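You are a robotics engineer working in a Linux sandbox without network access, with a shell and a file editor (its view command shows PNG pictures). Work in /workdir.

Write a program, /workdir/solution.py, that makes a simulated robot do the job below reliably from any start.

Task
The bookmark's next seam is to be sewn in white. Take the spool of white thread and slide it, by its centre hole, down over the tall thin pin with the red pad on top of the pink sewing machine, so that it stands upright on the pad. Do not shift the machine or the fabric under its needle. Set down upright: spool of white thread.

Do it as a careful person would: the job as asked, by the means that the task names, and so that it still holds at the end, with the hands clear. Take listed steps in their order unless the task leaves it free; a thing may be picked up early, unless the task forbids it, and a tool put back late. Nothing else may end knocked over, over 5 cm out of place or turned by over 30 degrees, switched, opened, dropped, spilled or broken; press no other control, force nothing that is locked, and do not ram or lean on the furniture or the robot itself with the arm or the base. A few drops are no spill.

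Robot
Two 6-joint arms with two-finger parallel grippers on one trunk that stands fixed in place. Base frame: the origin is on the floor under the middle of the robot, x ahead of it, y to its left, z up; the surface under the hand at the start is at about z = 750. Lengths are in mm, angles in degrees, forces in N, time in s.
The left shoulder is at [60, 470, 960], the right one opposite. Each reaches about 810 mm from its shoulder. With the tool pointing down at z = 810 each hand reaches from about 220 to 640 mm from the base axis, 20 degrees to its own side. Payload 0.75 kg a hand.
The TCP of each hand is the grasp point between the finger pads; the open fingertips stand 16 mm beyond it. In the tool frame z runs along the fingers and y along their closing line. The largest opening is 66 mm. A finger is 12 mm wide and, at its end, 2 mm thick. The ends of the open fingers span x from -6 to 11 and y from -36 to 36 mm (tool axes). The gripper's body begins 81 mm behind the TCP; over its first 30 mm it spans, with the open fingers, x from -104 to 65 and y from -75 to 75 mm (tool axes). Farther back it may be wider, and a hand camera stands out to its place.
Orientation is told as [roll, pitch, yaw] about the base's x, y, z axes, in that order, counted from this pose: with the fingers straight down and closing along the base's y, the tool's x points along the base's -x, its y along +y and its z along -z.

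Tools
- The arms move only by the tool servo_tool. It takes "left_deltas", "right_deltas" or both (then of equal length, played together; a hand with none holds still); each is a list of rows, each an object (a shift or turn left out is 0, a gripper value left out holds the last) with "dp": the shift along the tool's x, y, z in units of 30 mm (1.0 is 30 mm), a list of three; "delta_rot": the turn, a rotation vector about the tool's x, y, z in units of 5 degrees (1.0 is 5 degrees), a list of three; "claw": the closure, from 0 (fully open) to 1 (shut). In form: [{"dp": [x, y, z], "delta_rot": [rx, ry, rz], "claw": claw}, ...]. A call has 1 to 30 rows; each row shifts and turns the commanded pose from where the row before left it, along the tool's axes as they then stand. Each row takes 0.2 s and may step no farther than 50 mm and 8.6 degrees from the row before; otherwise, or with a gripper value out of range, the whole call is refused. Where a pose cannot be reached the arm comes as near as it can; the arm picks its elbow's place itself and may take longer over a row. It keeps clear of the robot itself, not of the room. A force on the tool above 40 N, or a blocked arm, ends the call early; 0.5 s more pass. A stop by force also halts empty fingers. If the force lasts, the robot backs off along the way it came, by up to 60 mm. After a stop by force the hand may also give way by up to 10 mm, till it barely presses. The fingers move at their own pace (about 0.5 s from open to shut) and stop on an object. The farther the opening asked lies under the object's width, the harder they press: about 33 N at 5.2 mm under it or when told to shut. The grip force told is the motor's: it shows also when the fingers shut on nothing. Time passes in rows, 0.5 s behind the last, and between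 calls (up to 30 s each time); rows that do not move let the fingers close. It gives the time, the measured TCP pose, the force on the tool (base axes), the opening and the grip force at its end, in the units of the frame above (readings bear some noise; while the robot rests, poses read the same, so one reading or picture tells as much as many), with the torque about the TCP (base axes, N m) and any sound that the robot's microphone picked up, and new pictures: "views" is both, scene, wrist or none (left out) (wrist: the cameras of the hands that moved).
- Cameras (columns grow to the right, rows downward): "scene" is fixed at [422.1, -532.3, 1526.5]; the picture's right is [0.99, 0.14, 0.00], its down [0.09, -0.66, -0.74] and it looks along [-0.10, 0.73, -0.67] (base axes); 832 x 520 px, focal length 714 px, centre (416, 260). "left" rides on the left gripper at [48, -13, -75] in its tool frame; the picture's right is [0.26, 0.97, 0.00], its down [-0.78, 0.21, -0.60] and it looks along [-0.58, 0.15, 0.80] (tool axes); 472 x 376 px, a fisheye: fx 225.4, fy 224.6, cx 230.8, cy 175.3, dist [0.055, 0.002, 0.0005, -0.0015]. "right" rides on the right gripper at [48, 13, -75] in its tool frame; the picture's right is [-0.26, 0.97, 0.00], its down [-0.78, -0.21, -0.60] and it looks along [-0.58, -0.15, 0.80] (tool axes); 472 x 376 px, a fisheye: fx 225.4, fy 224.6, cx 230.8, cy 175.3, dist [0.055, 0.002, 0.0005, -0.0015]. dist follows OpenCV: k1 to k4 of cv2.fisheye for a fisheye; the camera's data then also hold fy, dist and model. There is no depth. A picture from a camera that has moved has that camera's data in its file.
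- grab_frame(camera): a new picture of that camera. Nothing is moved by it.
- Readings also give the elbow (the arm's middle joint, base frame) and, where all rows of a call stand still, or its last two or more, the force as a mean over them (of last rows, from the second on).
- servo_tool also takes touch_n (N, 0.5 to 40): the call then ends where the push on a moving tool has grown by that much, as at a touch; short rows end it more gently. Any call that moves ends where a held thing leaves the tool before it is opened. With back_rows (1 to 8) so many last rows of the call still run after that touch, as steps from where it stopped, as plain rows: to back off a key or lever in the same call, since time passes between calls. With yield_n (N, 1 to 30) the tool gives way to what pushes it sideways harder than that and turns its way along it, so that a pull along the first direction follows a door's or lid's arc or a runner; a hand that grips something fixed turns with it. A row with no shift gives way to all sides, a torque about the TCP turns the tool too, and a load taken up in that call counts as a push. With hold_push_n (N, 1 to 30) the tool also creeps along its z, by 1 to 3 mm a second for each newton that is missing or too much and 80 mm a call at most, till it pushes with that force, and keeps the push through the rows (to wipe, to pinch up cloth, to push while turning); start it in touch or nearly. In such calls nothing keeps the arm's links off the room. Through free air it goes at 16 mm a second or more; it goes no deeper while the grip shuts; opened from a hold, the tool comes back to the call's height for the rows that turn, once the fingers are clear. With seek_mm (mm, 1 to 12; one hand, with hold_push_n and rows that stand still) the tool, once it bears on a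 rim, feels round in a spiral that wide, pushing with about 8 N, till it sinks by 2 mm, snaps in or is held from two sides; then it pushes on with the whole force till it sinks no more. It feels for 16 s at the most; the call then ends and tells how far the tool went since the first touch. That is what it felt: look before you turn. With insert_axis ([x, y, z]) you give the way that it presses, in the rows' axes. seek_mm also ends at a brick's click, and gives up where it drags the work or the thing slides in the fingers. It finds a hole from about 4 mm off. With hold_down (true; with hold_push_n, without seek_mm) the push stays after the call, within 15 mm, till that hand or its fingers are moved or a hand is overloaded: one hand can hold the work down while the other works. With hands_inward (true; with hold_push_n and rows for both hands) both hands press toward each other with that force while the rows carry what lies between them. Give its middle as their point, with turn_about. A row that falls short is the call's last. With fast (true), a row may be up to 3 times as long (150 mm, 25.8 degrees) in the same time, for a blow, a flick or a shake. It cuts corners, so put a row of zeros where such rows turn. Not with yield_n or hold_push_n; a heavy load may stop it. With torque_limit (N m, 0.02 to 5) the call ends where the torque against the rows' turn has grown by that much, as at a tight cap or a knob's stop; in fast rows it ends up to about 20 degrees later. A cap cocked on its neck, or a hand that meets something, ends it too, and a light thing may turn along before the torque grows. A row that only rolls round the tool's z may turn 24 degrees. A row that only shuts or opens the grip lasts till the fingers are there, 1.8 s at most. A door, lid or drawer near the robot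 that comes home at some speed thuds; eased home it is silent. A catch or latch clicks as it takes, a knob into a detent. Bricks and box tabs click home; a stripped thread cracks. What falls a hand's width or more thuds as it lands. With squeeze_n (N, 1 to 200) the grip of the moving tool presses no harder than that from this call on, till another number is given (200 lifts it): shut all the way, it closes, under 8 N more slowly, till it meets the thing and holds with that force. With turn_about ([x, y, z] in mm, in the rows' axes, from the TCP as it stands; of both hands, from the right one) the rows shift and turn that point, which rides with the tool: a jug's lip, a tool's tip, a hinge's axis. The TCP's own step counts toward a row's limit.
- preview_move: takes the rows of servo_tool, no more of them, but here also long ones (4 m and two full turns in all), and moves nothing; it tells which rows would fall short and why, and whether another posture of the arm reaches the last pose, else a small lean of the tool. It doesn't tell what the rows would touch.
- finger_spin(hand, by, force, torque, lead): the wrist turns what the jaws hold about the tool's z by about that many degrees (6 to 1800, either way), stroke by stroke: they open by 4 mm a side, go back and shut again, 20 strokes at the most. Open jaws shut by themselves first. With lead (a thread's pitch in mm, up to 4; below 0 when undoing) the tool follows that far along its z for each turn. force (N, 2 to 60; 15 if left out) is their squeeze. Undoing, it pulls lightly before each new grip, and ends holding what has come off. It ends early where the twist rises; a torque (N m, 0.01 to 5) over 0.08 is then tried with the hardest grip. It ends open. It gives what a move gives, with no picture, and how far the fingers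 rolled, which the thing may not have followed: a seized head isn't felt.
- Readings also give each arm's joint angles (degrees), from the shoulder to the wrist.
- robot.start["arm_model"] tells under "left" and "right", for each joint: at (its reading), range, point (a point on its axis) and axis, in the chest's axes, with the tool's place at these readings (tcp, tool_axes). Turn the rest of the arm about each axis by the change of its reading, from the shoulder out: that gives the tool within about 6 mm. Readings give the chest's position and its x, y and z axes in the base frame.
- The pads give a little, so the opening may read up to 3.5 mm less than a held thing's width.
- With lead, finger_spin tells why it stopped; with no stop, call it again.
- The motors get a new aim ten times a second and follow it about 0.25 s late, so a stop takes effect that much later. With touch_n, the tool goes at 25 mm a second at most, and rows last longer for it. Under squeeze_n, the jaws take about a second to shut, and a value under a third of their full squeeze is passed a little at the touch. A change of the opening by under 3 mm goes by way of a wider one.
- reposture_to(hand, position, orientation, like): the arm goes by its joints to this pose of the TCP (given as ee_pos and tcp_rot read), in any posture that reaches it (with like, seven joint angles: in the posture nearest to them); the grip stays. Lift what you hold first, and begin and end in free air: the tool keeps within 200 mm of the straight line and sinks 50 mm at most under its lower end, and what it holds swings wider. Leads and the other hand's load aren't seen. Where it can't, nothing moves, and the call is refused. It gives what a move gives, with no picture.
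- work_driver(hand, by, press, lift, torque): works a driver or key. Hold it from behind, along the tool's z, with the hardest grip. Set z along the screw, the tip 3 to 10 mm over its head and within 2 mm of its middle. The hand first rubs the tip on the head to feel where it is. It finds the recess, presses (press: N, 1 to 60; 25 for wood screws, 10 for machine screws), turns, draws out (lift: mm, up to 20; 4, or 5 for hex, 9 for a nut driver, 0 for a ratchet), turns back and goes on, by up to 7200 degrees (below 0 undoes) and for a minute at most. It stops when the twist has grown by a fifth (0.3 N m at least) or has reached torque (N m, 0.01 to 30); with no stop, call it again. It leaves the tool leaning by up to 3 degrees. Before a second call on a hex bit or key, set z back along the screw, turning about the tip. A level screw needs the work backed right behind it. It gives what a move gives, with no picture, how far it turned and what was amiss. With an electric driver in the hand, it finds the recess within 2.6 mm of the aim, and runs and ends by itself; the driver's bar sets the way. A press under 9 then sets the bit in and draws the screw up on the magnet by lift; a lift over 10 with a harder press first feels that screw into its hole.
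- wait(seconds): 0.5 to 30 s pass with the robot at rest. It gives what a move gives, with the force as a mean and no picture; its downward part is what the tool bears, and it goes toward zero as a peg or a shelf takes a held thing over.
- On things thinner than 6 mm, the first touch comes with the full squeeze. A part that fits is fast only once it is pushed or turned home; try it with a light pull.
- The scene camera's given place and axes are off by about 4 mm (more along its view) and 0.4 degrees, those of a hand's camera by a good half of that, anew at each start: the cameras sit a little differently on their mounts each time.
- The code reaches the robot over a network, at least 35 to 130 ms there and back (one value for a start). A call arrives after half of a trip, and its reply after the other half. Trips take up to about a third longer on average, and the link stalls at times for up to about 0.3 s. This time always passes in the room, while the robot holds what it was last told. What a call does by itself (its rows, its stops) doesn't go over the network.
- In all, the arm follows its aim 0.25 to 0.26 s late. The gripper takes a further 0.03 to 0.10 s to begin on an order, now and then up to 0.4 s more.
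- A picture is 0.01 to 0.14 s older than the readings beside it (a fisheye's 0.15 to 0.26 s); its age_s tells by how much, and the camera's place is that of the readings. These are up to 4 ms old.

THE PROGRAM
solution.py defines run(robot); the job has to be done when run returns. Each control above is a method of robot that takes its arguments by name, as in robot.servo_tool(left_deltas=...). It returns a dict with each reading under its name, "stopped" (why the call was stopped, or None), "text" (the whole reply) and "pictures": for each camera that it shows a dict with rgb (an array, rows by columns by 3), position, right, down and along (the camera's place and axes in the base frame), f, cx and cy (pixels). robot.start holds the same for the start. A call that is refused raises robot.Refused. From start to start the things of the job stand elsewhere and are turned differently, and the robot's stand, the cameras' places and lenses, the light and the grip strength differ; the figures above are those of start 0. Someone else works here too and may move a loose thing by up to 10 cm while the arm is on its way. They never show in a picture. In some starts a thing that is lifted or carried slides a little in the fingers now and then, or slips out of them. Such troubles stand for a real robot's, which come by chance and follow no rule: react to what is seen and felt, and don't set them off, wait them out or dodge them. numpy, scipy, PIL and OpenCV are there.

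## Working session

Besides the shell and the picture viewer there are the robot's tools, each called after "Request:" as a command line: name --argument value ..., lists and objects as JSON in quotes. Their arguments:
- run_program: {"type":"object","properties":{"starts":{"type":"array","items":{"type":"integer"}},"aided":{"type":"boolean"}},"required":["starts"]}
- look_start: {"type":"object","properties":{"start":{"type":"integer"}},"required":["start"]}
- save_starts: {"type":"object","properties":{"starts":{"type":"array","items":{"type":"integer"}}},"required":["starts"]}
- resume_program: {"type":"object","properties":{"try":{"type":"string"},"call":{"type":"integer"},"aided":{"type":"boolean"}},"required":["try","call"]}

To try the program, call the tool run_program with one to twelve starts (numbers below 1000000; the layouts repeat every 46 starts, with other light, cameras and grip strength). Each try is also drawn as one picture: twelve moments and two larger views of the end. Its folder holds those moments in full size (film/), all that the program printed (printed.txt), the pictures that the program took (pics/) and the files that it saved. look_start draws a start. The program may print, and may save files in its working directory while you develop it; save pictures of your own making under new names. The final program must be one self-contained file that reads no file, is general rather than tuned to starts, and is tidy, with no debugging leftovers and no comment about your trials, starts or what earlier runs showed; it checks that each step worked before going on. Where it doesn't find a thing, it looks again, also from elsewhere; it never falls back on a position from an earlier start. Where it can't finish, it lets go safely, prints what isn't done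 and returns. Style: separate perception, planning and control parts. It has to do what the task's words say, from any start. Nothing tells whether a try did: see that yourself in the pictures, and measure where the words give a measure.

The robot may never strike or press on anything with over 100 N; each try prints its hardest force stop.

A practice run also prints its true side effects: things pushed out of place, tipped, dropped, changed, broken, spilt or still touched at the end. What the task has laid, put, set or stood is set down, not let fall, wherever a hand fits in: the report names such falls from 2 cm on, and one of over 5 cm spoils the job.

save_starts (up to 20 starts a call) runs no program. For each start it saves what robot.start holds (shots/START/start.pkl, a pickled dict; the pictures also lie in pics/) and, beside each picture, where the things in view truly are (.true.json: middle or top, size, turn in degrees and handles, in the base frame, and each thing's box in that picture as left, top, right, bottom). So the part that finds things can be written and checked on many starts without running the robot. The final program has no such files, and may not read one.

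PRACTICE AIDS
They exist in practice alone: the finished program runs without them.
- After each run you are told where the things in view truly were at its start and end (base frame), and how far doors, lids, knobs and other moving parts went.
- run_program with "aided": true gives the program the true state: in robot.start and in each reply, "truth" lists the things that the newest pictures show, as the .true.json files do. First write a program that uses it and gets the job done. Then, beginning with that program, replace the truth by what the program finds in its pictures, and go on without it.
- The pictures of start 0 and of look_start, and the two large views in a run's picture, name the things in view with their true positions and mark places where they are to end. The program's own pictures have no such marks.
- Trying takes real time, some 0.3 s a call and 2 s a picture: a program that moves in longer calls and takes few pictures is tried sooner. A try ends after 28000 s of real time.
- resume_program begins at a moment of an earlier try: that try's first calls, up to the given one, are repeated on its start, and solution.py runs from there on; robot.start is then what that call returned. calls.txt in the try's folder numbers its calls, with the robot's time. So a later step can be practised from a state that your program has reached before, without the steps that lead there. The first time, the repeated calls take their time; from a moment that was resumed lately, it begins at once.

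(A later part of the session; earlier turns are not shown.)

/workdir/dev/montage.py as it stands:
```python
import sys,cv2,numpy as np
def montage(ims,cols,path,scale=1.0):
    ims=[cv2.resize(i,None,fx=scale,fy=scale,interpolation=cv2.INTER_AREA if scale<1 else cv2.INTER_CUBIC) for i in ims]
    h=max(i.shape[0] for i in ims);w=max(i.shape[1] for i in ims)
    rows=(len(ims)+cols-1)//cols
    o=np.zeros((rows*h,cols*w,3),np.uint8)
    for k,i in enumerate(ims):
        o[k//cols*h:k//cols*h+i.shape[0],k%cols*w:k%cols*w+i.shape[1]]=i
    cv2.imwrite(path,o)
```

```bash
cd /workdir; cat > dev/t1.py <<'E'
import pickle,json,cv2,numpy as np,glob
for s in range(20,50):
    d=pickle.load(open(f'shots/{s}/start.pkl','rb'))
    T={t['name']:t for t in json.load(open(f'shots/{s}/pics/000_scene.true.json'))['things']}
    vis='spool of white thread' in T, 'spool pin' in T
    for c in ('left','right'):
        for t in json.load(open(f'shots/{s}/pics/000_{c}.true.json'))['things']: T.setdefault(t['name'],t)
    sp=T.get('spool of white thread',{});m=T['sewing machine']
    print(s,vis,sp.get('centre'),sp.get('tilt'),'pin',T.get('spool pin',{}).get('top'),m['yaw'],d['pictures']['scene']['position'],d['right_ee_pos'],d['chest position'],T.get('lint brush',{}).get('centre'))
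E
python3 dev/t1.py
```

```text
20 (True, True) [421.0, -78.0, 771.0] 0 pin [572.0, 60.0, 969.0] -90.0 [ 662.9  350.2 1618.6] [269.6, -107.2, 1094.5] [-0.0, 0.1, 960.2] [491.0, -116.0, 754.0]
21 (True, True) [354.0, -151.0, 771.0] 0 pin [522.0, 60.0, 969.0] -90.0 [ 613.1  361.9 1595.9] [304.7, -180.3, 1094.9] [-0.1, -0.1, 960.2] [441.0, -116.0, 754.0]
22 (True, True) [287.0, -147.0, 771.0] 0 pin [522.0, 60.0, 969.0] -90.0 [ 598.8 -531.6 1544.9] [317.1, -157.9, 1095.0] [-0.0, 0.1, 960.1] [441.0, -116.0, 754.0]
23 (True, True) [301.0, 21.0, 771.0] 0 pin [472.0, 60.0, 969.0] -90.0 [ 597.   493.  1532.6] [281.7, -68.2, 1093.7] [-0.0, 0.1, 960.1] [391.0, -116.0, 754.0]
24 (True, True) [315.0, -10.0, 771.0] 0 pin [522.0, 60.0, 969.0] -90.0 [ 790.9  832.8 1612.4] [262.4, -124.1, 1094.8] [-0.1, 0.0, 959.9] [441.0, -116.0, 754.0]
25 (True, True) [386.0, -15.0, 771.0] 0 pin [522.0, 60.0, 969.0] -90.0 [ 621.5 -310.7 1595.6] [277.9, -81.6, 1094.0] [-0.1, 0.1, 959.9] None
26 (True, True) [311.0, 36.0, 771.0] 0 pin [522.0, 60.0, 969.0] -90.0 [ 685.6 -517.  1414.4] [276.9, -87.2, 1094.8] [0.1, 0.1, 959.9] [441.0, -116.0, 754.0]
27 (True, True) [236.0, -52.0, 771.0] 0 pin [522.0, 60.0, 969.0] -90.0 [-287.   598.9 1823.9] [268.7, -108.8, 1094.3] [0.1, -0.0, 960.0] [441.0, -116.0, 754.0]
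28 (True, True) [373.0, -100.0, 771.0] 0 pin [522.0, 10.0, 969.0] -90.0 [ 678.7 -392.6 1572.3] [259.1, -130.2, 1120.8] [0.0, 0.0, 959.8] [441.0, -166.0, 754.0]
29 (True, True) [273.0, -32.0, 771.0] 0 pin [472.0, 10.0, 969.0] -90.0 [ 503.2  534.8 1477.1] [264.6, -118.3, 1095.0] [0.1, -0.3, 959.9] [391.0, -166.0, 754.0]
30 (True, True) [346.0, -106.0, 771.0] 0 pin [522.0, 110.0, 969.0] -90.0 [  -3.2  396.6 1596.9] [269.3, -107.7, 1094.5] [-0.2, 0.1, 960.0] [441.0, -66.0, 754.0]
31 (True, True) [321.0, -6.0, 771.0] 0 pin [522.0, 60.0, 969.0] -90.0 [ 676.4 -507.7 1391.2] [278.8, -79.9, 1094.1] [-0.1, -0.2, 960.0] [441.0, -116.0, 754.0]
32 (True, True) [299.0, -120.0, 771.0] 0 pin [572.0, 10.0, 969.0] -90.0 [ 656.7 -492.8 1574. ] [294.5, -196.7, 1095.9] [0.0, 0.1, 960.0] [491.0, -166.0, 754.0]
33 (True, True) [305.0, -41.0, 771.0] 0 pin [622.0, 60.0, 969.0] -90.0 [ 560.8 -636.5 1474.7] [265.1, -117.8, 1095.1] [0.1, 0.1, 959.9] [541.0, -116.0, 754.0]
34 (True, True) [280.0, -24.0, 771.0] 0 pin [522.0, 60.0, 969.0] -90.0 [ 724.9 -321.6 1561.8] [262.3, -124.1, 1095.4] [-0.0, 0.0, 960.0] [441.0, -116.0, 754.0]
35 (True, True) [203.0, -70.0, 771.0] 0 pin [522.0, 10.0, 969.0] -90.0 [ 755.8   58.3 1632.8] [262.4, -123.8, 1095.6] [-0.0, 0.1, 960.1] [441.0, -166.0, 754.0]
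36 (True, True) [233.0, -106.0, 771.0] 0 pin [447.0, -291.0, 969.0] -135.0 [ 904.1 -182.6 1728.4] [362.5, -466.6, 1146.0] [-0.1, -0.1, 959.8] [265.0, -358.0, 754.0]
37 (True, True) [246.0, 0.0, 771.0] 0 pin [572.0, 60.0, 969.0] -90.0 [ 823.3   26.6 1627.6] [265.8, -115.5, 1095.0] [-0.1, -0.1, 959.9] [491.0, -116.0, 754.0]
38 (True, True) [235.0, -106.0, 771.0] 0 pin [472.0, 110.0, 969.0] -90.0 [ 643.5  335.1 1605.5] [265.5, -117.1, 1095.5] [0.1, 0.1, 960.1] [391.0, -66.0, 754.0]
39 (True, True) [379.0, -168.0, 771.0] 0 pin [572.0, 10.0, 969.0] -90.0 [ 821.5 -460.2 1541.8] [372.3, -289.8, 1095.6] [-0.0, -0.0, 960.0] [491.0, -166.0, 754.0]
40 (True, True) [341.0, -30.0, 771.0] 0 pin [522.0, 110.0, 969.0] -90.0 [ 554.8  521.8 1563.3] [283.1, -62.7, 1094.8] [-0.0, 0.0, 959.9] [441.0, -66.0, 754.0]
41 (True, True) [249.0, 23.0, 771.0] 0 pin [522.0, 60.0, 969.0] -90.0 [ 728.2 -371.  1487.3] [281.7, -67.9, 1094.0] [-0.0, 0.0, 960.0] [441.0, -116.0, 754.0]
42 (True, True) [276.0, -158.0, 771.0] 0 pin [482.0, -327.0, 969.0] -135.0 [1053.9  398.6 1466. ] [271.5, -362.6, 1163.7] [0.2, 0.0, 960.1] [300.0, -394.0, 754.0]
43 (True, True) [306.0, -51.0, 771.0] 0 pin [472.0, 60.0, 969.0] -90.0 [ 306.5 -623.5 1435.9] [265.8, -116.2, 1095.1] [-0.1, -0.0, 960.0] [391.0, -116.0, 754.0]
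44 (True, True) [386.0, -107.0, 771.0] 0 pin [522.0, 60.0, 969.0] -90.0 [ 753.6 -284.  1578.1] [268.8, -110.0, 1094.4] [0.1, 0.1, 959.9] [441.0, -116.0, 754.0]
45 (True, True) [331.0, 40.0, 771.0] 0 pin [472.0, 60.0, 969.0] -90.0 [ 613.4 -445.5 1439.3] [271.2, -102.2, 1094.3] [0.1, -0.0, 960.0] None
46 (True, True) [372.0, -13.0, 771.0] 0 pin [522.0, 10.0, 969.0] -90.0 [ 656.1  336.8 1588.5] [262.4, -123.7, 1095.4] [-0.3, 0.0, 959.9] [441.0, -166.0, 754.0]
47 (True, True) [264.0, -126.0, 771.0] 0 pin [522.0, 60.0, 969.0] -90.0 [ 632.9  275.8 1651. ] [316.6, -158.7, 1094.4] [-0.1, -0.0, 960.0] [441.0, -116.0, 754.0]
48 (True, True) [375.0, -41.0, 771.0] 0 pin [522.0, 60.0, 969.0] -90.0 [ 743.4 -262.6 1563.7] [270.2, -106.2, 1133.4] [0.1, 0.0, 960.3] [441.0, -116.0, 754.0]
49 (True, True) [438.0, -116.0, 771.0] 0 pin [572.0, 60.0, 969.0] -90.0 [ 706.  -601.7 1367.4] [268.6, -110.2, 1095.5] [0.1, 0.1, 959.9] [491.0, -116.0, 754.0]
```

```bash
cd /workdir; cat > dev/t3.py <<'E'
import pickle,json,cv2,numpy as np,glob,sys
from montage import montage
ims=[]
for s in [24,27,30,33,36,42]:
    d=pickle.load(open(f'shots/{s}/start.pkl','rb'))
    im=d['pictures']['scene']['rgb'][:,:,::-1].copy();cv2.putText(im,str(s),(10,30),0,1,(0,0,255),2);ims.append(im)
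    print(s,d['left_ee_pos'],d['left_tcp_rot'],d['right_ee_pos'],d['right_tcp_rot'],d['pictures']['scene']['f'])
montage(ims,2,'view/a.png')
E
python3 dev/t3.py
```

```text
24 [306.1, 177.4, 1096.4] [0.3, 0.3, -0.1] [262.4, -124.1, 1094.8] [-0.6, 0.3, 0.1] 714.3
27 [273.3, 96.3, 1128.7] [0.6, 0.3, 0.0] [268.7, -108.8, 1094.3] [-0.6, 0.3, 0.0] 714.3
30 [261.7, 126.3, 1115.3] [0.6, 0.3, -0.1] [269.3, -107.7, 1094.5] [-0.6, 0.4, 0.1] 714.3
33 [269.3, 108.8, 1094.7] [0.6, 0.3, 0.0] [265.1, -117.8, 1095.1] [-0.5, 0.3, 0.1] 714.3
36 [300.4, 469.4, 1143.3] [0.0, 0.2, 0.1] [362.5, -466.6, 1146.0] [0.0, 0.4, 0.0] 610.9
42 [300.4, 469.8, 1158.4] [0.0, 0.3, 0.1] [271.5, -362.6, 1163.7] [-0.2, 0.2, 0.0] 645.2
```

View /workdir/view/a.png

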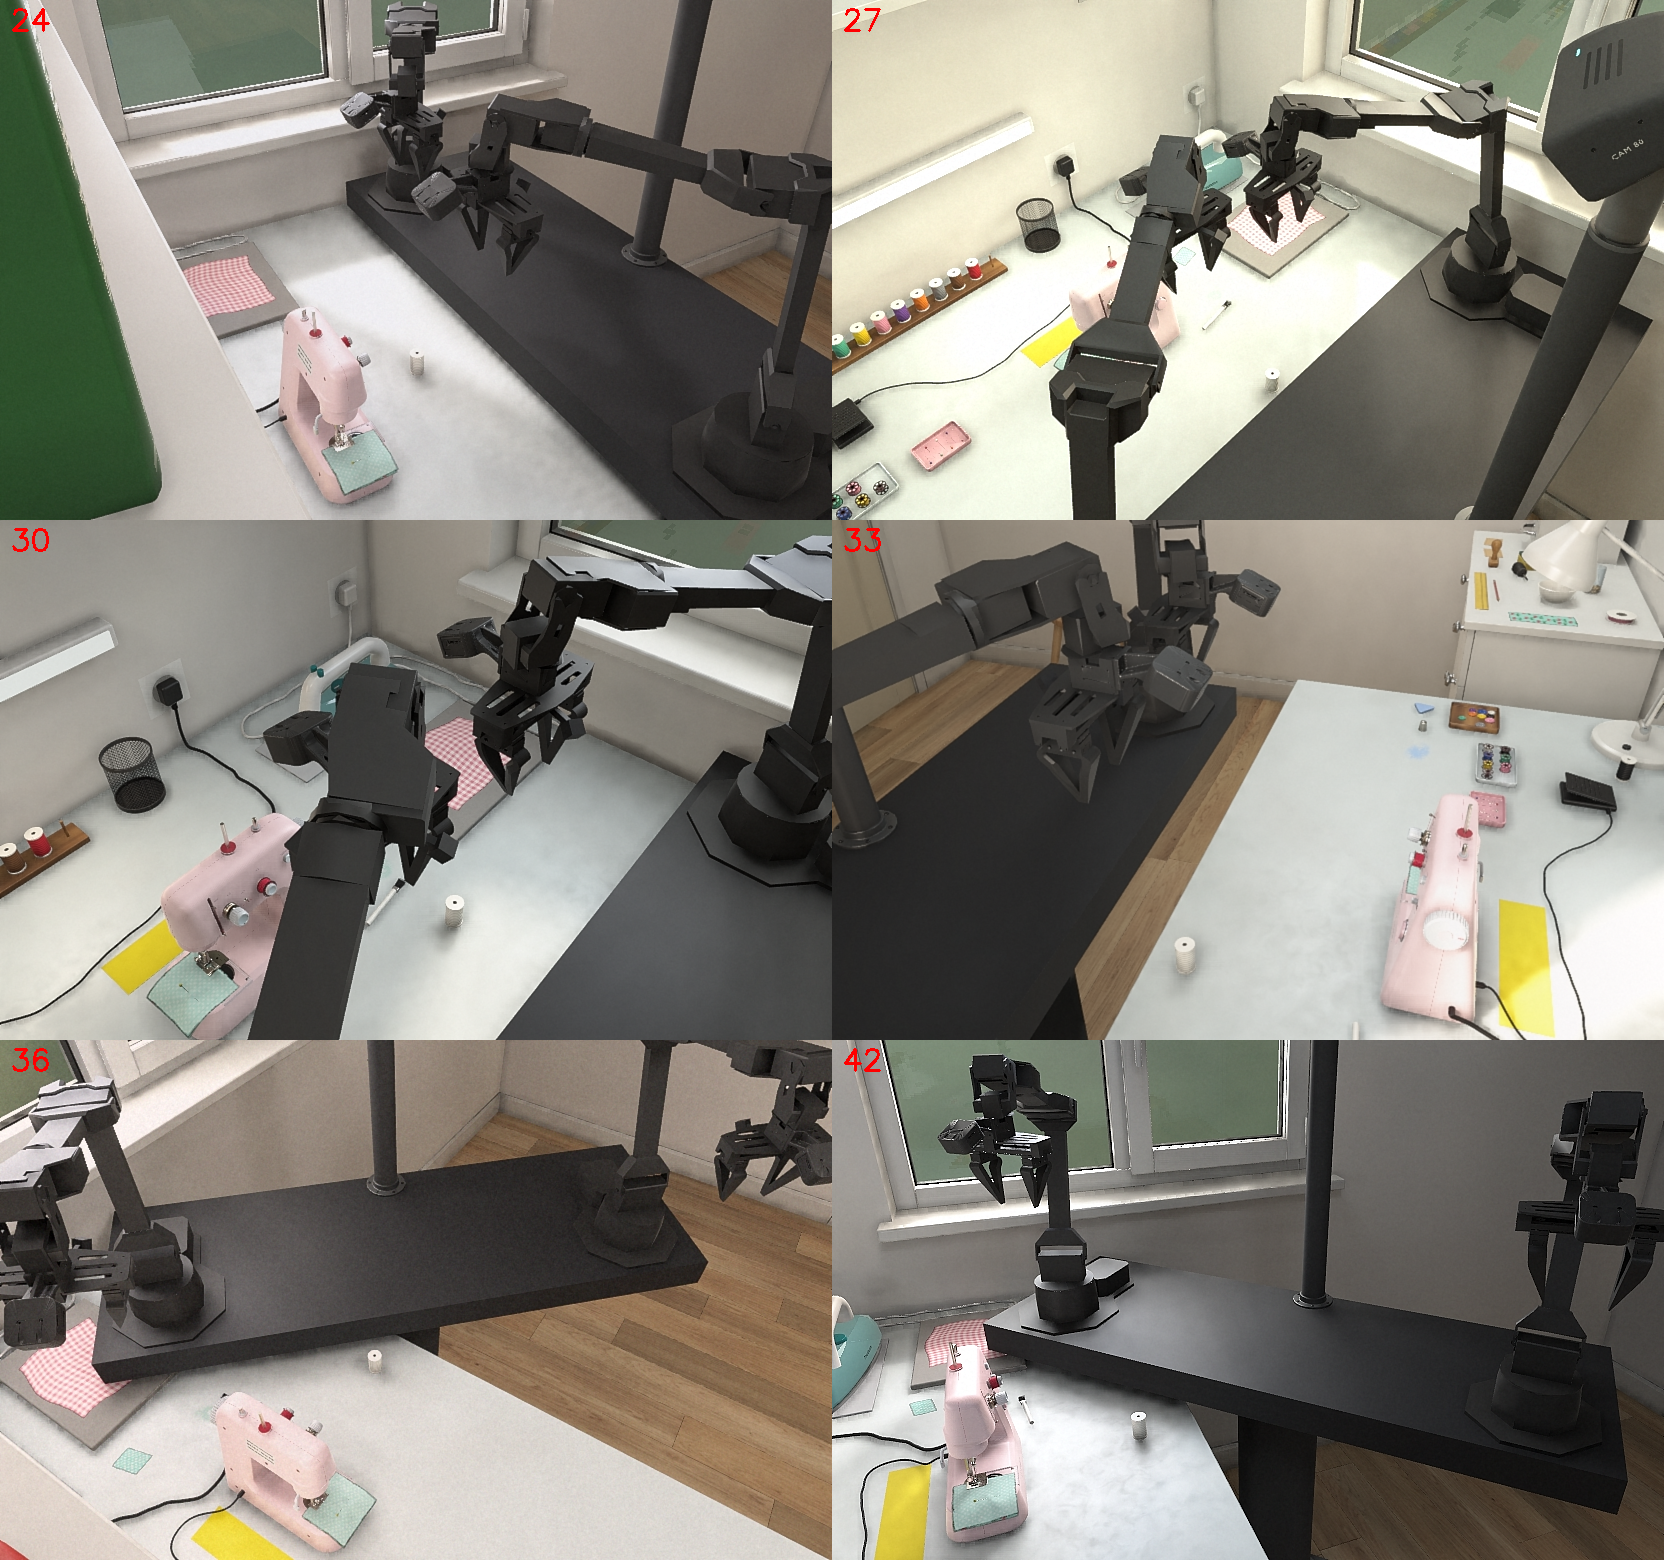

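```bash
cd /workdir; cat > dev/base.py <<'E'
import numpy as np, cv2, pickle, time, os
from scipy.spatial.transform import Rotation as Rot
R0=np.diag([-1.,1,-1])
def rpy2R(r): return Rot.from_euler('xyz',r,degrees=True).as_matrix()@R0
def R2rpy(R): return Rot.from_matrix(R@R0).as_euler('xyz',degrees=True)
def toolR(tilt,az): return rpy2R([0,-tilt,az])
def pose(r,h): return np.array(r[h+'_ee_pos'],float),rpy2R(r[h+'_tcp_rot'])
SH={'left':np.array([60,470,960.]),'right':np.array([60,-470,960.])}
def azim(h,p): return np.degrees(np.arctan2(p[1]-SH[h][1],p[0]-SH[h][0]))
def rows_between(p0,Ra,p1,Rb,step=25,rstep=6,claw=None,nmin=1):
    rv=Rot.from_matrix(Ra.T@Rb).as_rotvec()
    n=max(nmin,int(np.ceil(np.linalg.norm(p1-p0)/step)),int(np.ceil(np.degrees(np.linalg.norm(rv))/rstep)))
    rows=[];R=Ra
    for i in range(n):
        row={'dp':(R.T@(p1-p0)/n/30).tolist(),'delta_rot':(np.degrees(rv)/n/5).tolist()}
        if claw is not None: row['claw']=claw
        rows.append(row);R=R@Rot.from_rotvec(rv/n).as_matrix()
    return rows
def show(tag,r,h):
    print(tag,r['t'],r[h+'_ee_pos'],r[h+'_tcp_rot'],'F',r[h+'_wrist_force'],'q',r[h+'_joint angles'],'w',r[h+'_gripper_width'],r[h+'_grasp_force'],r['stopped'])
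E
cat > dev/e1.py <<'E'
def run(robot):
    print(os.getcwd(),os.listdir('.'),os.path.exists('/workdir/dev/base.py'),dir(robot))
    r=robot.start
    T={t['name']:t for t in r['truth']} if isinstance(r['truth'],list) else r['truth']
    print(list(T))
    pin=np.array(T['spool pin']['top'])
    h='left'
    def go(h,p,R,**k):
        nonlocal r
        p0,Ra=pose(r,h)
        r=robot.servo_tool(**{h+'_deltas':rows_between(p0,Ra,np.array(p,float),R)},**k)
        print('want',np.round(p,1),np.round(R2rpy(R),1));show('got',r,h)
    az=azim(h,pin);R=toolR(50,az)
    d=np.array([np.cos(np.radians(az)),np.sin(np.radians(az)),0])
    go(h,pin+[0,0,130]-80*d,R)
    print(r['text'])
    go(h,pin+[0,0,80],R,views='wrist')
    for i in range(3):
        r=robot.servo_tool(left_deltas=[{}]);show('zero',r,h)
    for ax in range(3):
        for sg in (1,-1):
            for i in range(8):
                v=np.zeros(3);v[ax]=sg*1.0
                W=np.c_[d,np.cross([0,0,1],d),[0,0,1]]
                pb=pose(r,h)[0]
                r=robot.servo_tool(left_deltas=[{'dp':(R.T@W@v/30).tolist()}]);show(f'ax{ax} {sg} {np.round(W.T@(pose(r,h)[0]-pb),1)}',r,h)
    az2=azim('right',pin);d2=np.array([np.cos(np.radians(az2)),np.sin(np.radians(az2)),0])
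    go('right',pin+[0,0,110]-150*d2,toolR(80,az2))
    go('right',pin+[0,0,90]-80*d2,toolR(80,az2),views='both')
    g=robot.grab_frame(camera='left');print(g.keys(),g['text'])
E
cat dev/base.py dev/e1.py > solution.py
```

```text
(no output)
```

Request:
run_program --starts '[2]' --aided true

```text
start 2: the program ran to its end; ended at 49 s after 56 calls; force stops 0; side effects: none; picture: runs/004_start2/film.png
truly, at the start (base frame, mm): spool of white thread middle [375.0, -41.0, 771.0], turned 116.0 degrees; spool pin top [522.0, 60.0, 969.0], turned -90.0 degrees; thread tension knob middle [466.0, 100.0, 924.0], turned to 135.0 degrees (shut 0.0, open 270.0); spindle cap middle [467.0, 51.0, 925.0], turned -90.0 degrees; top thread bobbin middle [475.0, 51.0, 924.0], turned -90.0 degrees; bobbin winder spindle middle [522.0, 18.0, 974.0], turned to -0.0 degrees (shut 0.0, open 360.0); sewing light button middle [485.0, 8.0, 930.0], slid to -0.0 (shut 0.0, open 2.0); handwheel middle [516.0, -43.0, 908.0], turned to -0.0 degrees (shut 0.0, open 360.0); start and stop button middle [471.0, 0.0, 854.0], slid to -0.0 (shut 0.0, open 2.0); bobbin cover middle [485.0, 130.0, 802.0], slid to 0.0 (shut 0.0, open 34.0); presser foot lever middle [558.0, 127.0, 859.0], turned to -0.0 degrees (shut 0.0, open 75.0); sewing machine middle [514.0, 79.0, 879.0], turned -90.0 degrees; presser foot middle [525.0, 129.0, 820.0], slid to 0.5 (shut 0.0, open 7.0); dotted fabric piece middle [511.0, 164.0, 802.0], its own corners [[467.0, 205.0, 795.0], [467.0, 123.0, 804.0], [555.0, 123.0, 804.0], [555.0, 204.0, 790.0]], 96% lying open; floral fabric piece middle [512.0, 165.0, 800.0], its own corners [[468.0, 204.0, 788.0], [468.0, 124.0, 803.0],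 [556.0, 124.0, 803.0], [556.0, 204.0, 789.0]], 98% lying open; lint brush middle [441.0, -116.0, 754.0], turned -82.0 degrees
truly, at the end (base frame, mm): spool of white thread middle [375.0, -41.0, 771.0], turned 116.0 degrees; spool pin top [522.0, 60.0, 969.0], turned -90.0 degrees; bobbin winder spindle middle [522.0, 18.0, 974.0], turned to -0.0 degrees (shut 0.0, open 360.0); thread take-up lever middle [488.0, 117.0, 942.0], turned to 0.0 degrees (shut 0.0, open 60.0); sewing light button middle [485.0, 8.0, 930.0], slid to -0.0 (shut 0.0, open 2.0); top thread bobbin middle [475.0, 51.0, 924.0], turned -90.0 degrees; spindle cap middle [467.0, 51.0, 925.0], turned -90.0 degrees; thread tension knob middle [466.0, 100.0, 924.0], turned to 135.0 degrees (shut 0.0, open 270.0); speed switch middle [478.0, -1.0, 905.0], slid to 0.0 (shut 0.0, open 10.0); handwheel middle [516.0, -43.0, 908.0], turned to -0.0 degrees (shut 0.0, open 360.0); presser foot lever middle [558.0, 127.0, 859.0], turned to -0.0 degrees (shut 0.0, open 75.0); start and stop button middle [471.0, 0.0, 854.0], slid to -0.0 (shut 0.0, open 2.0); needle bar middle [520.0, 129.0, 854.0], slid to 0.1 (shut 0.0, open 15.0); sewing machine middle [514.0, 79.0, 879.0], turned -90.0 degrees; presser foot middle [525.0, 129.0, 820.0], slid to 0.5 (shut 0.0, open 7.0); dotted fabric piece middle [511.0, 164.0, 802.0], its own corners [[467.0, 205.0, 795.0], [467.0, 123.0, 804.0], [555.0, 123.0, 804.0], [555.0, 204.0, 790.0]], 96% lying open
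truly, parts that move: thread tension knob turns from 0 (shut) to 270 (open) degrees: 135 at the start, 135 to 135 on the way, 135 at the end; bobbin winder spindle turns from 0 (shut) to 360 (open) degrees: -0 at the start, -0 to -0 on the way, -0 at the end; sewing light button slides from 0 (shut) to 2 (open) mm: -0 at the start, -0 to -0 on the way, -0 at the end; handwheel turns from 0 (shut) to 360 (open) degrees: -0 at the start, -0 to -0 on the way, -0 at the end; start and stop button slides from 0 (shut) to 2 (open) mm: -0 at the start, -0 to -0 on the way, -0 at the end; bobbin cover slides from 0 (shut) to 34 (open) mm: 0 at the start, 0 to 0 on the way, 0 at the end; presser foot lever turns from 0 (shut) to 75 (open) degrees: -0 at the start, -0 to -0 on the way, -0 at the end; presser foot slides from 0 (shut) to 7 (open) mm: 0.5 at the start, 0.5 to 0.5 on the way, 0.5 at the end
[525.8, 62.2, 1035.2] [0.0, -48.7, -41.5] F [-6.1, 6.3, -7.5] q [41.1, 23.1, 0.0, 75.7, 0.7, 32.6, -0.9] w 65.9 0.0 None
ax2 1 [-0.1 -0.1  0.3] 34.2 [525.7, 62.2, 1035.5] [0.0, -48.7, -41.5] F [-2.7, 3.2, -6.4] q [41.1, 23.1, 0.0, 75.6, 0.7, 32.6, -0.9] w 65.9 0.0 None
ax2 1 [-0.3 -0.1  0.2] 35.0 [525.4, 62.3, 1035.7] [0.0, -48.6, -41.5] F [-5.4, 5.7, -8.0] q [41.1, 23.0, 0.0, 75.6, 0.7, 32.9, -0.9] w 65.9 0.0 None
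ax2 1 [ 0.3 -0.1  2.1] 35.8 [525.6, 62.0, 1037.8] [0.0, -48.7, -41.5] F [-4.4, 4.6, -7.8] q [41.1, 23.0, 0.0, 75.2, 0.7, 33.2, -0.9] w 65.9 0.0 None
ax2 1 [-0.2 -0.1  0.1] 36.5 [525.4, 62.1, 1037.9] [0.0, -48.6, -41.5] F [-5.2, 4.8, -7.8] q [41.1, 23.0, 0.0, 75.2, 0.7, 33.3, -0.9] w 65.9 0.0 None
ax2 1 [0.2 0.2 2.2] 37.3 [525.7, 62.1, 1040.1] [0.0, -48.6, -41.6] F [-6.0, 5.2, -7.7] q [41.1, 23.0, 0.0, 74.8, 0.7, 33.6, -0.9] w 65.9 0.1 None
ax2 -1 [ 0.1 -0.   0.4] 38.1 [525.8, 62.0, 1040.5] [0.0, -48.7, -41.6] F [0.8, 0.7, -3.0] q [41.1, 23.0, 0.0, 74.8, 0.7, 33.6, -0.9] w 65.9 0.0 None
ax2 -1 [ 0.2 -0.2  0.1] 38.9 [525.8, 61.7, 1040.6] [0.0, -48.7, -41.6] F [2.4, -1.7, -1.0] q [41.1, 23.0, 0.0, 74.8, 0.7, 33.6, -0.9] w 65.9 0.0 None
ax2 -1 [0.4 0.  1. ] 39.6 [526.1, 61.5, 1041.6] [0.0, -49.0, -41.6] F [6.4, -5.6, 0.8] q [41.1, 23.0, 0.0, 74.8, 0.7, 33.4, -0.9] w 65.9 0.0 None
ax2 -1 [ 0.2 -0.1  0.2] 40.4 [526.2, 61.3, 1041.8] [0.0, -49.1, -41.6] F [10.4, -8.3, 2.2] q [41.1, 23.0, 0.0, 74.8, 0.7, 33.2, -0.9] w 65.9 0.1 None
ax2 -1 [ 0.2 -0.1  0.2] 41.2 [526.3, 61.1, 1042.0] [0.0, -49.2, -41.6] F [10.5, -8.3, 3.4] q [41.1, 23.0, 0.0, 74.8, 0.7, 33.1, -0.9] w 65.9 0.1 None
ax2 -1 [ 0.2 -0.1  0.1] 42.0 [526.4, 60.9, 1042.1] [0.0, -49.3, -41.6] F [10.5, -8.1, 4.8] q [41.1, 23.0, 0.0, 74.8, 0.7, 33.0, -0.9] w 65.9 0.1 None
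ax2 -1 [0.4 0.  0. ] 42.7 [526.7, 60.7, 1042.1] [0.0, -49.5, -41.6] F [11.0, -10.5, 5.8] q [41.1, 22.9, 0.0, 74.9, 0.7, 32.7, -0.9] w 65.9 0.0 None
ax2 -1 [-0.2 -0.1 -1.2] 43.5 [526.5, 60.8, 1040.9] [0.0, -49.5, -41.6] F [10.5, -9.3, 5.5] q [41.1, 22.9, 0.0, 75.2, 0.7, 32.5, -0.9] w 65.9 0.1 None
want [ 423.4  -53.1 1079. ] [  0.  -80.   48.9]
got 47.7 [420.2, -51.8, 1088.2] [0.5, -80.3, 47.9] F [1.3, 1.6, 7.3] q [49.8, 5.1, 0.0, 111.0, -175.3, 16.4, 175.7] w 65.9 0.0 None
want [ 4.694e+02 -3.000e-01  1.059e+03] [  0.  -80.   48.9]
got 48.7 [430.3, -39.7, 1072.0] [-2.0, -79.4, 50.6] F [-10.5, -10.8, 0.3] q [49.7, 8.9, 0.0, 108.6, -176.3, 16.9, 176.2] w 65.9 0.1 None
dict_keys(['stopped', 'text', 'taken', 'truth', 'pictures']) taken
```

```bash
cd /workdir; ls runs/004_start2 runs/004_start2/*/; cut -c1-260 runs/004_start2/printed.txt | head -75; head -5 runs/004_start2/calls.txt | cut -c1-300
```

```text
runs/004_start2:
calls.txt
film
film.png
pics
printed.txt
solution.py

runs/004_start2/film/:
00_0s.png
01_6s.png
02_11s.png
03_16s.png
04_22s.png
05_27s.png
06_27s.png
07_33s.png
08_38s.png
09_43s.png
10_49s.png
11_49s.png

runs/004_start2/pics/:
000_left.json
000_left.png
000_right.json
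000_right.png
000_scene.json
000_scene.png
002_left.json
002_left.png
063_right.json
063_right.png
063_scene.json
063_scene.png
064_left.json
064_left.png
/workdir/runs/004_start2 ['.link', 'solution.py', 'printed.txt', 'pics'] True ['Refused', '__class__', '__delattr__', '__dict__', '__dir__', '__doc__', '__eq__', '__firstlineno__', '__format__', '__ge__', '__getattr__', '__getattribute__', '__getstate__', '__g
['spool of white thread', 'spool pin', 'thread tension knob', 'spindle cap', 'top thread bobbin', 'bobbin winder spindle', 'sewing light button', 'handwheel', 'start and stop button', 'bobbin cover', 'presser foot lever', 'sewing machine', 'presser foot', 'dot
want [ 462.2  113.1 1099. ] [  0.  -50.  -41.6]
got 2.8 [460.3, 111.8, 1102.2] [-0.1, -49.8, -41.6] F [4.1, -5.8, 7.7] q [41.9, 5.0, 0.0, 89.2, -0.2, 36.0, 0.3] w 65.9 0.1 None
t: 2.8
left_ee_pos: [460.3, 111.8, 1102.2]
left_tcp_rot: [-0.1, -49.8, -41.6]
left_wrist_force: [4.1, -5.8, 7.7]
left_torque: [0.26, 0.15, 0.07]
left_gripper_width: 65.9
left_grasp_force: 0.1
left_joint angles: [41.9, 5.0, 0.0, 89.2, -0.2, 36.0, 0.3]
left_elbow: [124.0, 413.0, 1254.1]
right_ee_pos: [263.1, -122.6, 1094.6]
right_tcp_rot: [-0.7, 0.3, 0.0]
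right_wrist_force: [1.0, 2.1, 1.8]
right_torque: [-0.1, -0.05, 0.04]
right_gripper_width: 65.9
right_grasp_force: 0.1
right_joint angles: [59.7, 9.6, 0.0, 71.1, 0.0, 100.0, 59.6]
right_elbow: [115.1, -376.1, 1245.9]
left joints allow a turn about the tool's z of: [170.0, -170.0]
chest position: [0.0, 0.0, 959.9]
chest axes: [[1.0, 0.0, 0.0], [0.0, 1.0, 0.0], [0.0, 0.0, 1.0]]
want [ 522.   60. 1049.] [  0.  -50.  -41.6]
got 4.1 [519.7, 62.8, 1047.5] [-0.4, -49.4, -41.4] F [-15.7, 12.0, -4.8] q [41.4, 21.5, 0.0, 76.2, 0.7, 33.0, -0.6] w 65.9 0.2 None
zero 4.9 [521.0, 61.8, 1047.8] [-0.4, -49.5, -41.4] F [-15.7, 11.6, -3.8] q [41.4, 21.7, 0.0, 75.9, 0.7, 33.0, -0.7] w 65.9 0.0 None
zero 5.7 [521.1, 61.7, 1048.0] [-0.4, -49.6, -41.4] F [-15.1, 12.0, -3.7] q [41.4, 21.7, 0.0, 75.8, 0.7, 33.0, -0.7] w 65.9 0.1 None
zero 6.5 [521.3, 61.7, 1048.2] [-0.4, -49.6, -41.3] F [-13.8, 11.5, -2.7] q [41.4, 21.7, 0.0, 75.8, 0.7, 32.9, -0.7] w 65.9 0.0 None
ax0 1 [0.4 0.1 0.2] 7.2 [521.7, 61.5, 1048.4] [-0.4, -49.7, -41.3] F [-16.4, 13.5, -5.5] q [41.4, 21.8, 0.0, 75.7, 0.7, 32.9, -0.7] w 65.9 0.0 None
ax0 1 [ 1.3 -0.2 -1.2] 8.0 [522.6, 60.5, 1047.2] [-0.4, -49.7, -41.3] F [-15.9, 13.8, -4.9] q [41.4, 22.1, 0.0, 75.3, 0.7, 32.9, -0.7] w 65.9 0.1 None
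ax0 1 [0.6 0.1 0.2] 8.8 [523.1, 60.2, 1047.4] [-0.4, -49.8, -41.4] F [-11.7, 10.2, -2.5] q [41.4, 22.2, 0.0, 75.2, 0.7, 32.8, -0.7] w 65.9 0.0 None
ax0 1 [ 1.5  0.3 -0.9] 9.6 [524.4, 59.4, 1046.5] [-0.4, -49.8, -41.4] F [-16.6, 13.8, -5.1] q [41.4, 22.5, 0.0, 74.9, 0.7, 32.8, -0.7] w 65.9 0.0 None
ax0 1 [0.2 0.1 0.2] 10.3 [524.6, 59.3, 1046.7] [-0.4, -49.8, -41.4] F [-14.9, 13.0, -3.6] q [41.3, 22.5, 0.0, 74.9, 0.7, 32.8, -0.7] w 65.9 0.2 None
ax0 1 [1.6 0.1 0.1] 11.1 [525.9, 58.3, 1046.8] [-0.3, -50.0, -41.4] F [-16.6, 13.5, -5.1] q [41.3, 22.8, 0.0, 74.4, 0.7, 32.8, -0.7] w 65.9 0.0 None
ax0 1 [1.1 0.  0.6] 11.9 [526.7, 57.6, 1047.4] [-0.3, -50.1, -41.5] F [-17.1, 13.9, -6.5] q [41.3, 23.0, 0.0, 74.1, 0.7, 32.8, -0.7] w 65.9 0.1 None
ax0 1 [1.2 0.1 0.2] 12.6 [527.7, 56.9, 1047.6] [-0.1, -50.1, -41.6] F [-16.8, 14.3, -6.4] q [41.3, 23.3, 0.0, 73.6, 0.6, 33.0, -0.7] w 65.9 0.0 None
ax0 -1 [0.2 0.1 0.2] 13.4 [527.9, 56.8, 1047.8] [-0.1, -50.1, -41.6] F [-6.8, 6.2, -1.0] q [41.3, 23.3, 0.0, 73.6, 0.6, 33.1, -0.7] w 65.9 0.0 None
ax0 -1 [ 0.   0.  -0.1] 14.2 [527.9, 56.8, 1047.7] [-0.1, -50.1, -41.6] F [1.1, -1.4, 3.6] q [41.3, 23.3, 0.0, 73.5, 0.6, 33.1, -0.7] w 65.9 0.1 None
ax0 -1 [ 0.2  0.3 -0.6] 14.9 [528.3, 56.9, 1047.1] [-0.1, -50.0, -41.6] F [6.9, -7.6, 5.7] q [41.3, 23.3, 0.0, 73.6, 0.6, 33.0, -0.7] w 65.9 0.0 None
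ax0 -1 [-0.8 -0.2 -2.3] 15.7 [527.6, 57.3, 1044.8] [-0.1, -49.8, -41.6] F [9.3, -8.1, 6.0] q [41.3, 23.3, 0.0, 74.0, 0.6, 32.9, -0.7] w 65.9 0.0 None
ax0 -1 [-0.8  0.1 -2.3] 16.5 [527.0, 57.9, 1042.5] [-0.1, -49.6, -41.6] F [10.3, -8.4, 6.2] q [41.3, 23.3, 0.0, 74.3, 0.6, 32.7, -0.7] w 65.9 0.1 None
ax0 -1 [ 0.1  0.1 -0.7] 17.3 [527.2, 57.9, 1041.8] [-0.1, -49.6, -41.6] F [10.2, -10.1, 5.0] q [41.3, 23.3, 0.0, 74.4, 0.6, 32.7, -0.8] w 65.9 0.0 None
ax0 -1 [-1.4 -0.1 -3.3] 18.0 [526.1, 58.8, 1038.5] [-0.1, -49.2, -41.6] F [12.1, -11.6, 4.4] q [41.3, 23.3, 0.0, 74.9, 0.6, 32.6, -0.8] w 65.9 0.0 None
ax0 -1 [-0.9  0.3 -2.5] 18.8 [525.6, 59.6, 1036.0] [-0.1, -49.0, -41.6] F [14.0, -12.2, 5.2] q [41.3, 23.3, 0.0, 75.3, 0.6, 32.5, -0.8] w 65.9 0.2 None
ax1 1 [-0.1  0.1  0. ] 19.6 [525.6, 59.7, 1036.0] [-0.1, -49.0, -41.7] F [13.0, -11.7, 4.6] q [41.3, 23.3, 0.0, 75.3, 0.6, 32.4, -0.8] w 65.9 0.1 None
ax1 1 [ 0.1  0.5 -0.3] 20.4 [526.0, 60.0, 1035.7] [-0.1, -49.0, -41.7] F [10.3, -10.9, 3.0] q [41.2, 23.3, 0.0, 75.3, 0.8, 32.4, -1.0] w 65.9 0.0 None
ax1 1 [-0.   0.6 -0.1] 21.1 [526.4, 60.5, 1035.6] [-0.1, -49.0, -41.7] F [10.7, -10.6, 2.9] q [41.1, 23.3, 0.0, 75.4, 0.9, 32.4, -1.2] w 65.9 0.1 None
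ax1 1 [-0.4  0.9  0.1] 21.9 [526.7, 61.4, 1035.7] [-0.1, -49.0, -41.7] F [9.0, -8.3, 0.4] q [41.0, 23.3, 0.0, 75.4, 1.1, 32.4, -1.4] w 65.9 0.0 None
ax1 1 [0.1 1.6 0. ] 22.7 [527.8, 62.5, 1035.7] [-0.1, -49.0, -41.7] F [10.1, -10.5, 2.5] q [40.8, 23.3, 0.0, 75.4, 1.4, 32.4, -1.8] w 65.9 0.1 None
ax1 1 [-0.3  0.8 -0.1] 23.4 [528.1, 63.3, 1035.6] [0.0, -49.0, -41.7] F [10.9, -10.3, 3.9] q [40.7, 23.2, 0.0, 75.4, 1.5, 32.4, -2.0] w 65.9 0.0 None
ax1 1 [0.2 1.6 0.2] 24.2 [529.3, 64.4, 1035.8] [0.0, -49.0, -41.8] F [10.4, -9.6, 3.2] q [40.5, 23.2, 0.0, 75.5, 1.8, 32.4, -2.4] w 65.9 0.0 None
ax1 1 [-0.   0.5  0. ] 25.0 [529.6, 64.8, 1035.8] [0.0, -49.0, -41.8] F [11.0, -10.0, 2.9] q [40.5, 23.2, 0.0, 75.5, 1.9, 32.4, -2.5] w 65.9 0.0 None
ax1 -1 [-0.1  0.1 -0.1] 25.8 [529.6, 64.9, 1035.7] [0.0, -49.0, -41.8] F [12.8, -11.2, 3.9] q [40.5, 23.2, 0.0, 75.5, 1.9, 32.3, -2.5] w 65.9 0.0 None
ax1 -1 [-0.4 -0.  -0.2] 26.5 [529.3, 65.1, 1035.5] [0.0, -49.0, -41.8] F [14.2, -11.4, 3.5] q [40.5, 23.2, 0.0, 75.6, 1.9, 32.3, -2.5] w 65.9 0.1 None
ax1 -1 [ 0.   0.3 -0.1] 27.3 [529.5, 65.3, 1035.4] [0.0, -49.0, -41.6] F [7.2, -6.7, 1.3] q [40.5, 23.2, 0.0, 75.6, 1.7, 32.3, -2.2] w 65.9 0.1 None
ax1 -1 [-0.1 -0.1  0. ] 28.1 [529.4, 65.3, 1035.4] [0.0, -49.0, -41.6] F [9.1, -6.3, 0.9] q [40.5, 23.2, 0.0, 75.6, 1.6, 32.3, -2.1] w 65.9 0.1 None
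ax1 -1 [-0.1 -0.8  0. ] 28.8 [528.8, 64.7, 1035.4] [-0.1, -49.0, -41.5] F [11.6, -6.8, 2.0] q [40.6, 23.2, 0.0, 75.6, 1.4, 32.3, -1.8] w 65.9 0.0 None
ax1 -1 [-0.  -1.3 -0.1] 29.6 [527.9, 63.7, 1035.3] [-0.1, -49.0, -41.5] F [9.8, -7.7, 2.4] q [40.8, 23.1, 0.0, 75.7, 1.2, 32.3, -1.5] w 65.9 0.1 None
ax1 -1 [ 0.  -0.9  0.3] 30.4 [527.3, 63.0, 1035.6] [-0.1, -49.0, -41.5] F [10.1, -7.5, 2.2] q [40.9, 23.1, 0.0, 75.7, 1.0, 32.3, -1.3] w 65.9 0.1 None
ax1 -1 [-0.2 -0.8  0. ] 31.2 [526.6, 62.5, 1035.6] [-0.1, -49.0, -41.5] F [8.6, -5.4, -0.6] q [41.0, 23.1, 0.0, 75.7, 0.8, 32.3, -1.0] w 65.9 0.0 None
ax2 1 [-0.  -0.4  0.1] 31.9 [526.3, 62.2, 1035.7] [0.0, -49.0, -41.5] F [3.4, -1.5, -3.5] q [41.1, 23.1, 0.0, 75.7, 0.7, 32.3, -1.0] w 65.9 0.0 None
ax2 1 [0.  0.  0.2] 32.7 [526.3, 62.2, 1035.9] [0.0, -49.0, -41.5] F [4.3, -2.5, -2.7] q [41.1, 23.1, 0.0, 75.7, 0.7, 32.3, -1.0] w 65.9 0.1 None
ax2 1 [-0.4 -0.3 -0.7] 33.5 [525.8, 62.2, 1035.2] [0.0, -48.7, -41.5] F [-6.1, 6.3, -7.5] q [41.1, 23.1, 0.0, 75.7, 0.7, 32.6, -0.9] w 65.9 0.0 None
ax2 1 [-0.1 -0.1  0.3] 34.2 [525.7, 62.2, 1035.5] [0.0, -48.7, -41.5] F [-2.7, 3.2, -6.4] q [41.1, 23.1, 0.0, 75.6, 0.7, 32.6, -0.9] w 65.9 0.0 None
ax2 1 [-0.3 -0.1  0.2] 35.0 [525.4, 62.3, 1035.7] [0.0, -48.6, -41.5] F [-5.4, 5.7, -8.0] q [41.1, 23.0, 0.0, 75.6, 0.7, 32.9, -0.9] w 65.9 0.0 None
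ax2 1 [ 0.3 -0.1  2.1] 35.8 [525.6, 62.0, 1037.8] [0.0, -48.7, -41.5] F [-4.4, 4.6, -7.8] q [41.1, 23.0, 0.0, 75.2, 0.7, 33.2, -0.9] w 65.9 0.0 None
ax2 1 [-0.2 -0.1  0.1] 36.5 [525.4, 62.1, 1037.9] [0.0, -48.6, -41.5] F [-5.2, 4.8, -7.8] q [41.1, 23.0, 0.0, 75.2, 0.7, 33.3, -0.9] w 65.9 0.0 None
ax2 1 [0.2 0.2 2.2] 37.3 [525.7, 62.1, 1040.1] [0.0, -48.6, -41.6] F [-6.0, 5.2, -7.7] q [41.1, 23.0, 0.0, 74.8, 0.7, 33.6, -0.9] w 65.9 0.1 None
ax2 -1 [ 0.1 -0.   0.4] 38.1 [525.8, 62.0, 1040.5] [0.0, -48.7, -41.6] F [0.8, 0.7, -3.0] q [41.1, 23.0, 0.0, 74.8, 0.7, 33.6, -0.9] w 65.9 0.0 None
ax2 -1 [ 0.2 -0.2  0.1] 38.9 [525.8, 61.7, 1040.6] [0.0, -48.7, -41.6] F [2.4, -1.7, -1.0] q [41.1, 23.0, 0.0, 74.8, 0.7, 33.6, -0.9] w 65.9 0.0 None
ax2 -1 [0.4 0.  1. ] 39.6 [526.1, 61.5, 1041.6] [0.0, -49.0, -41.6] F [6.4, -5.6, 0.8] q [41.1, 23.0, 0.0, 74.8, 0.7, 33.4, -0.9] w 65.9 0.0 None
ax2 -1 [ 0.2 -0.1  0.2] 40.4 [526.2, 61.3, 1041.8] [0.0, -49.1, -41.6] F [10.4, -8.3, 2.2] q [41.1, 23.0, 0.0, 74.8, 0.7, 33.2, -0.9] w 65.9 0.1 None
ax2 -1 [ 0.2 -0.1  0.2] 41.2 [526.3, 61.1, 1042.0] [0.0, -49.2, -41.6] F [10.5, -8.3, 3.4] q [41.1, 23.0, 0.0, 74.8, 0.7, 33.1, -0.9] w 65.9 0.1 None
ax2 -1 [ 0.2 -0.1  0.1] 42.0 [526.4, 60.9, 1042.1] [0.0, -49.3, -41.6] F [10.5, -8.1, 4.8] q [41.1, 23.0, 0.0, 74.8, 0.7, 33.0, -0.9] w 65.9 0.1 None
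1 2.8 s servo_tool
2 4.1 s servo_tool
3 4.9 s servo_tool
4 5.7 s servo_tool
5 6.5 s servo_tool
```

```bash
cd /workdir; python3 - <<'E'
import sys;sys.path.insert(0,'dev')
from montage import *
d='runs/004_start2/pics/'
montage([cv2.imread(d+'002_left.png'),cv2.imread(d+'064_left.png'),cv2.imread(d+'063_right.png'),cv2.resize(cv2.imread(d+'063_scene.png'),(472,295),interpolation=cv2.INTER_AREA)],2,'view/a.png',1.8)
E
```

```text
(no output)
```

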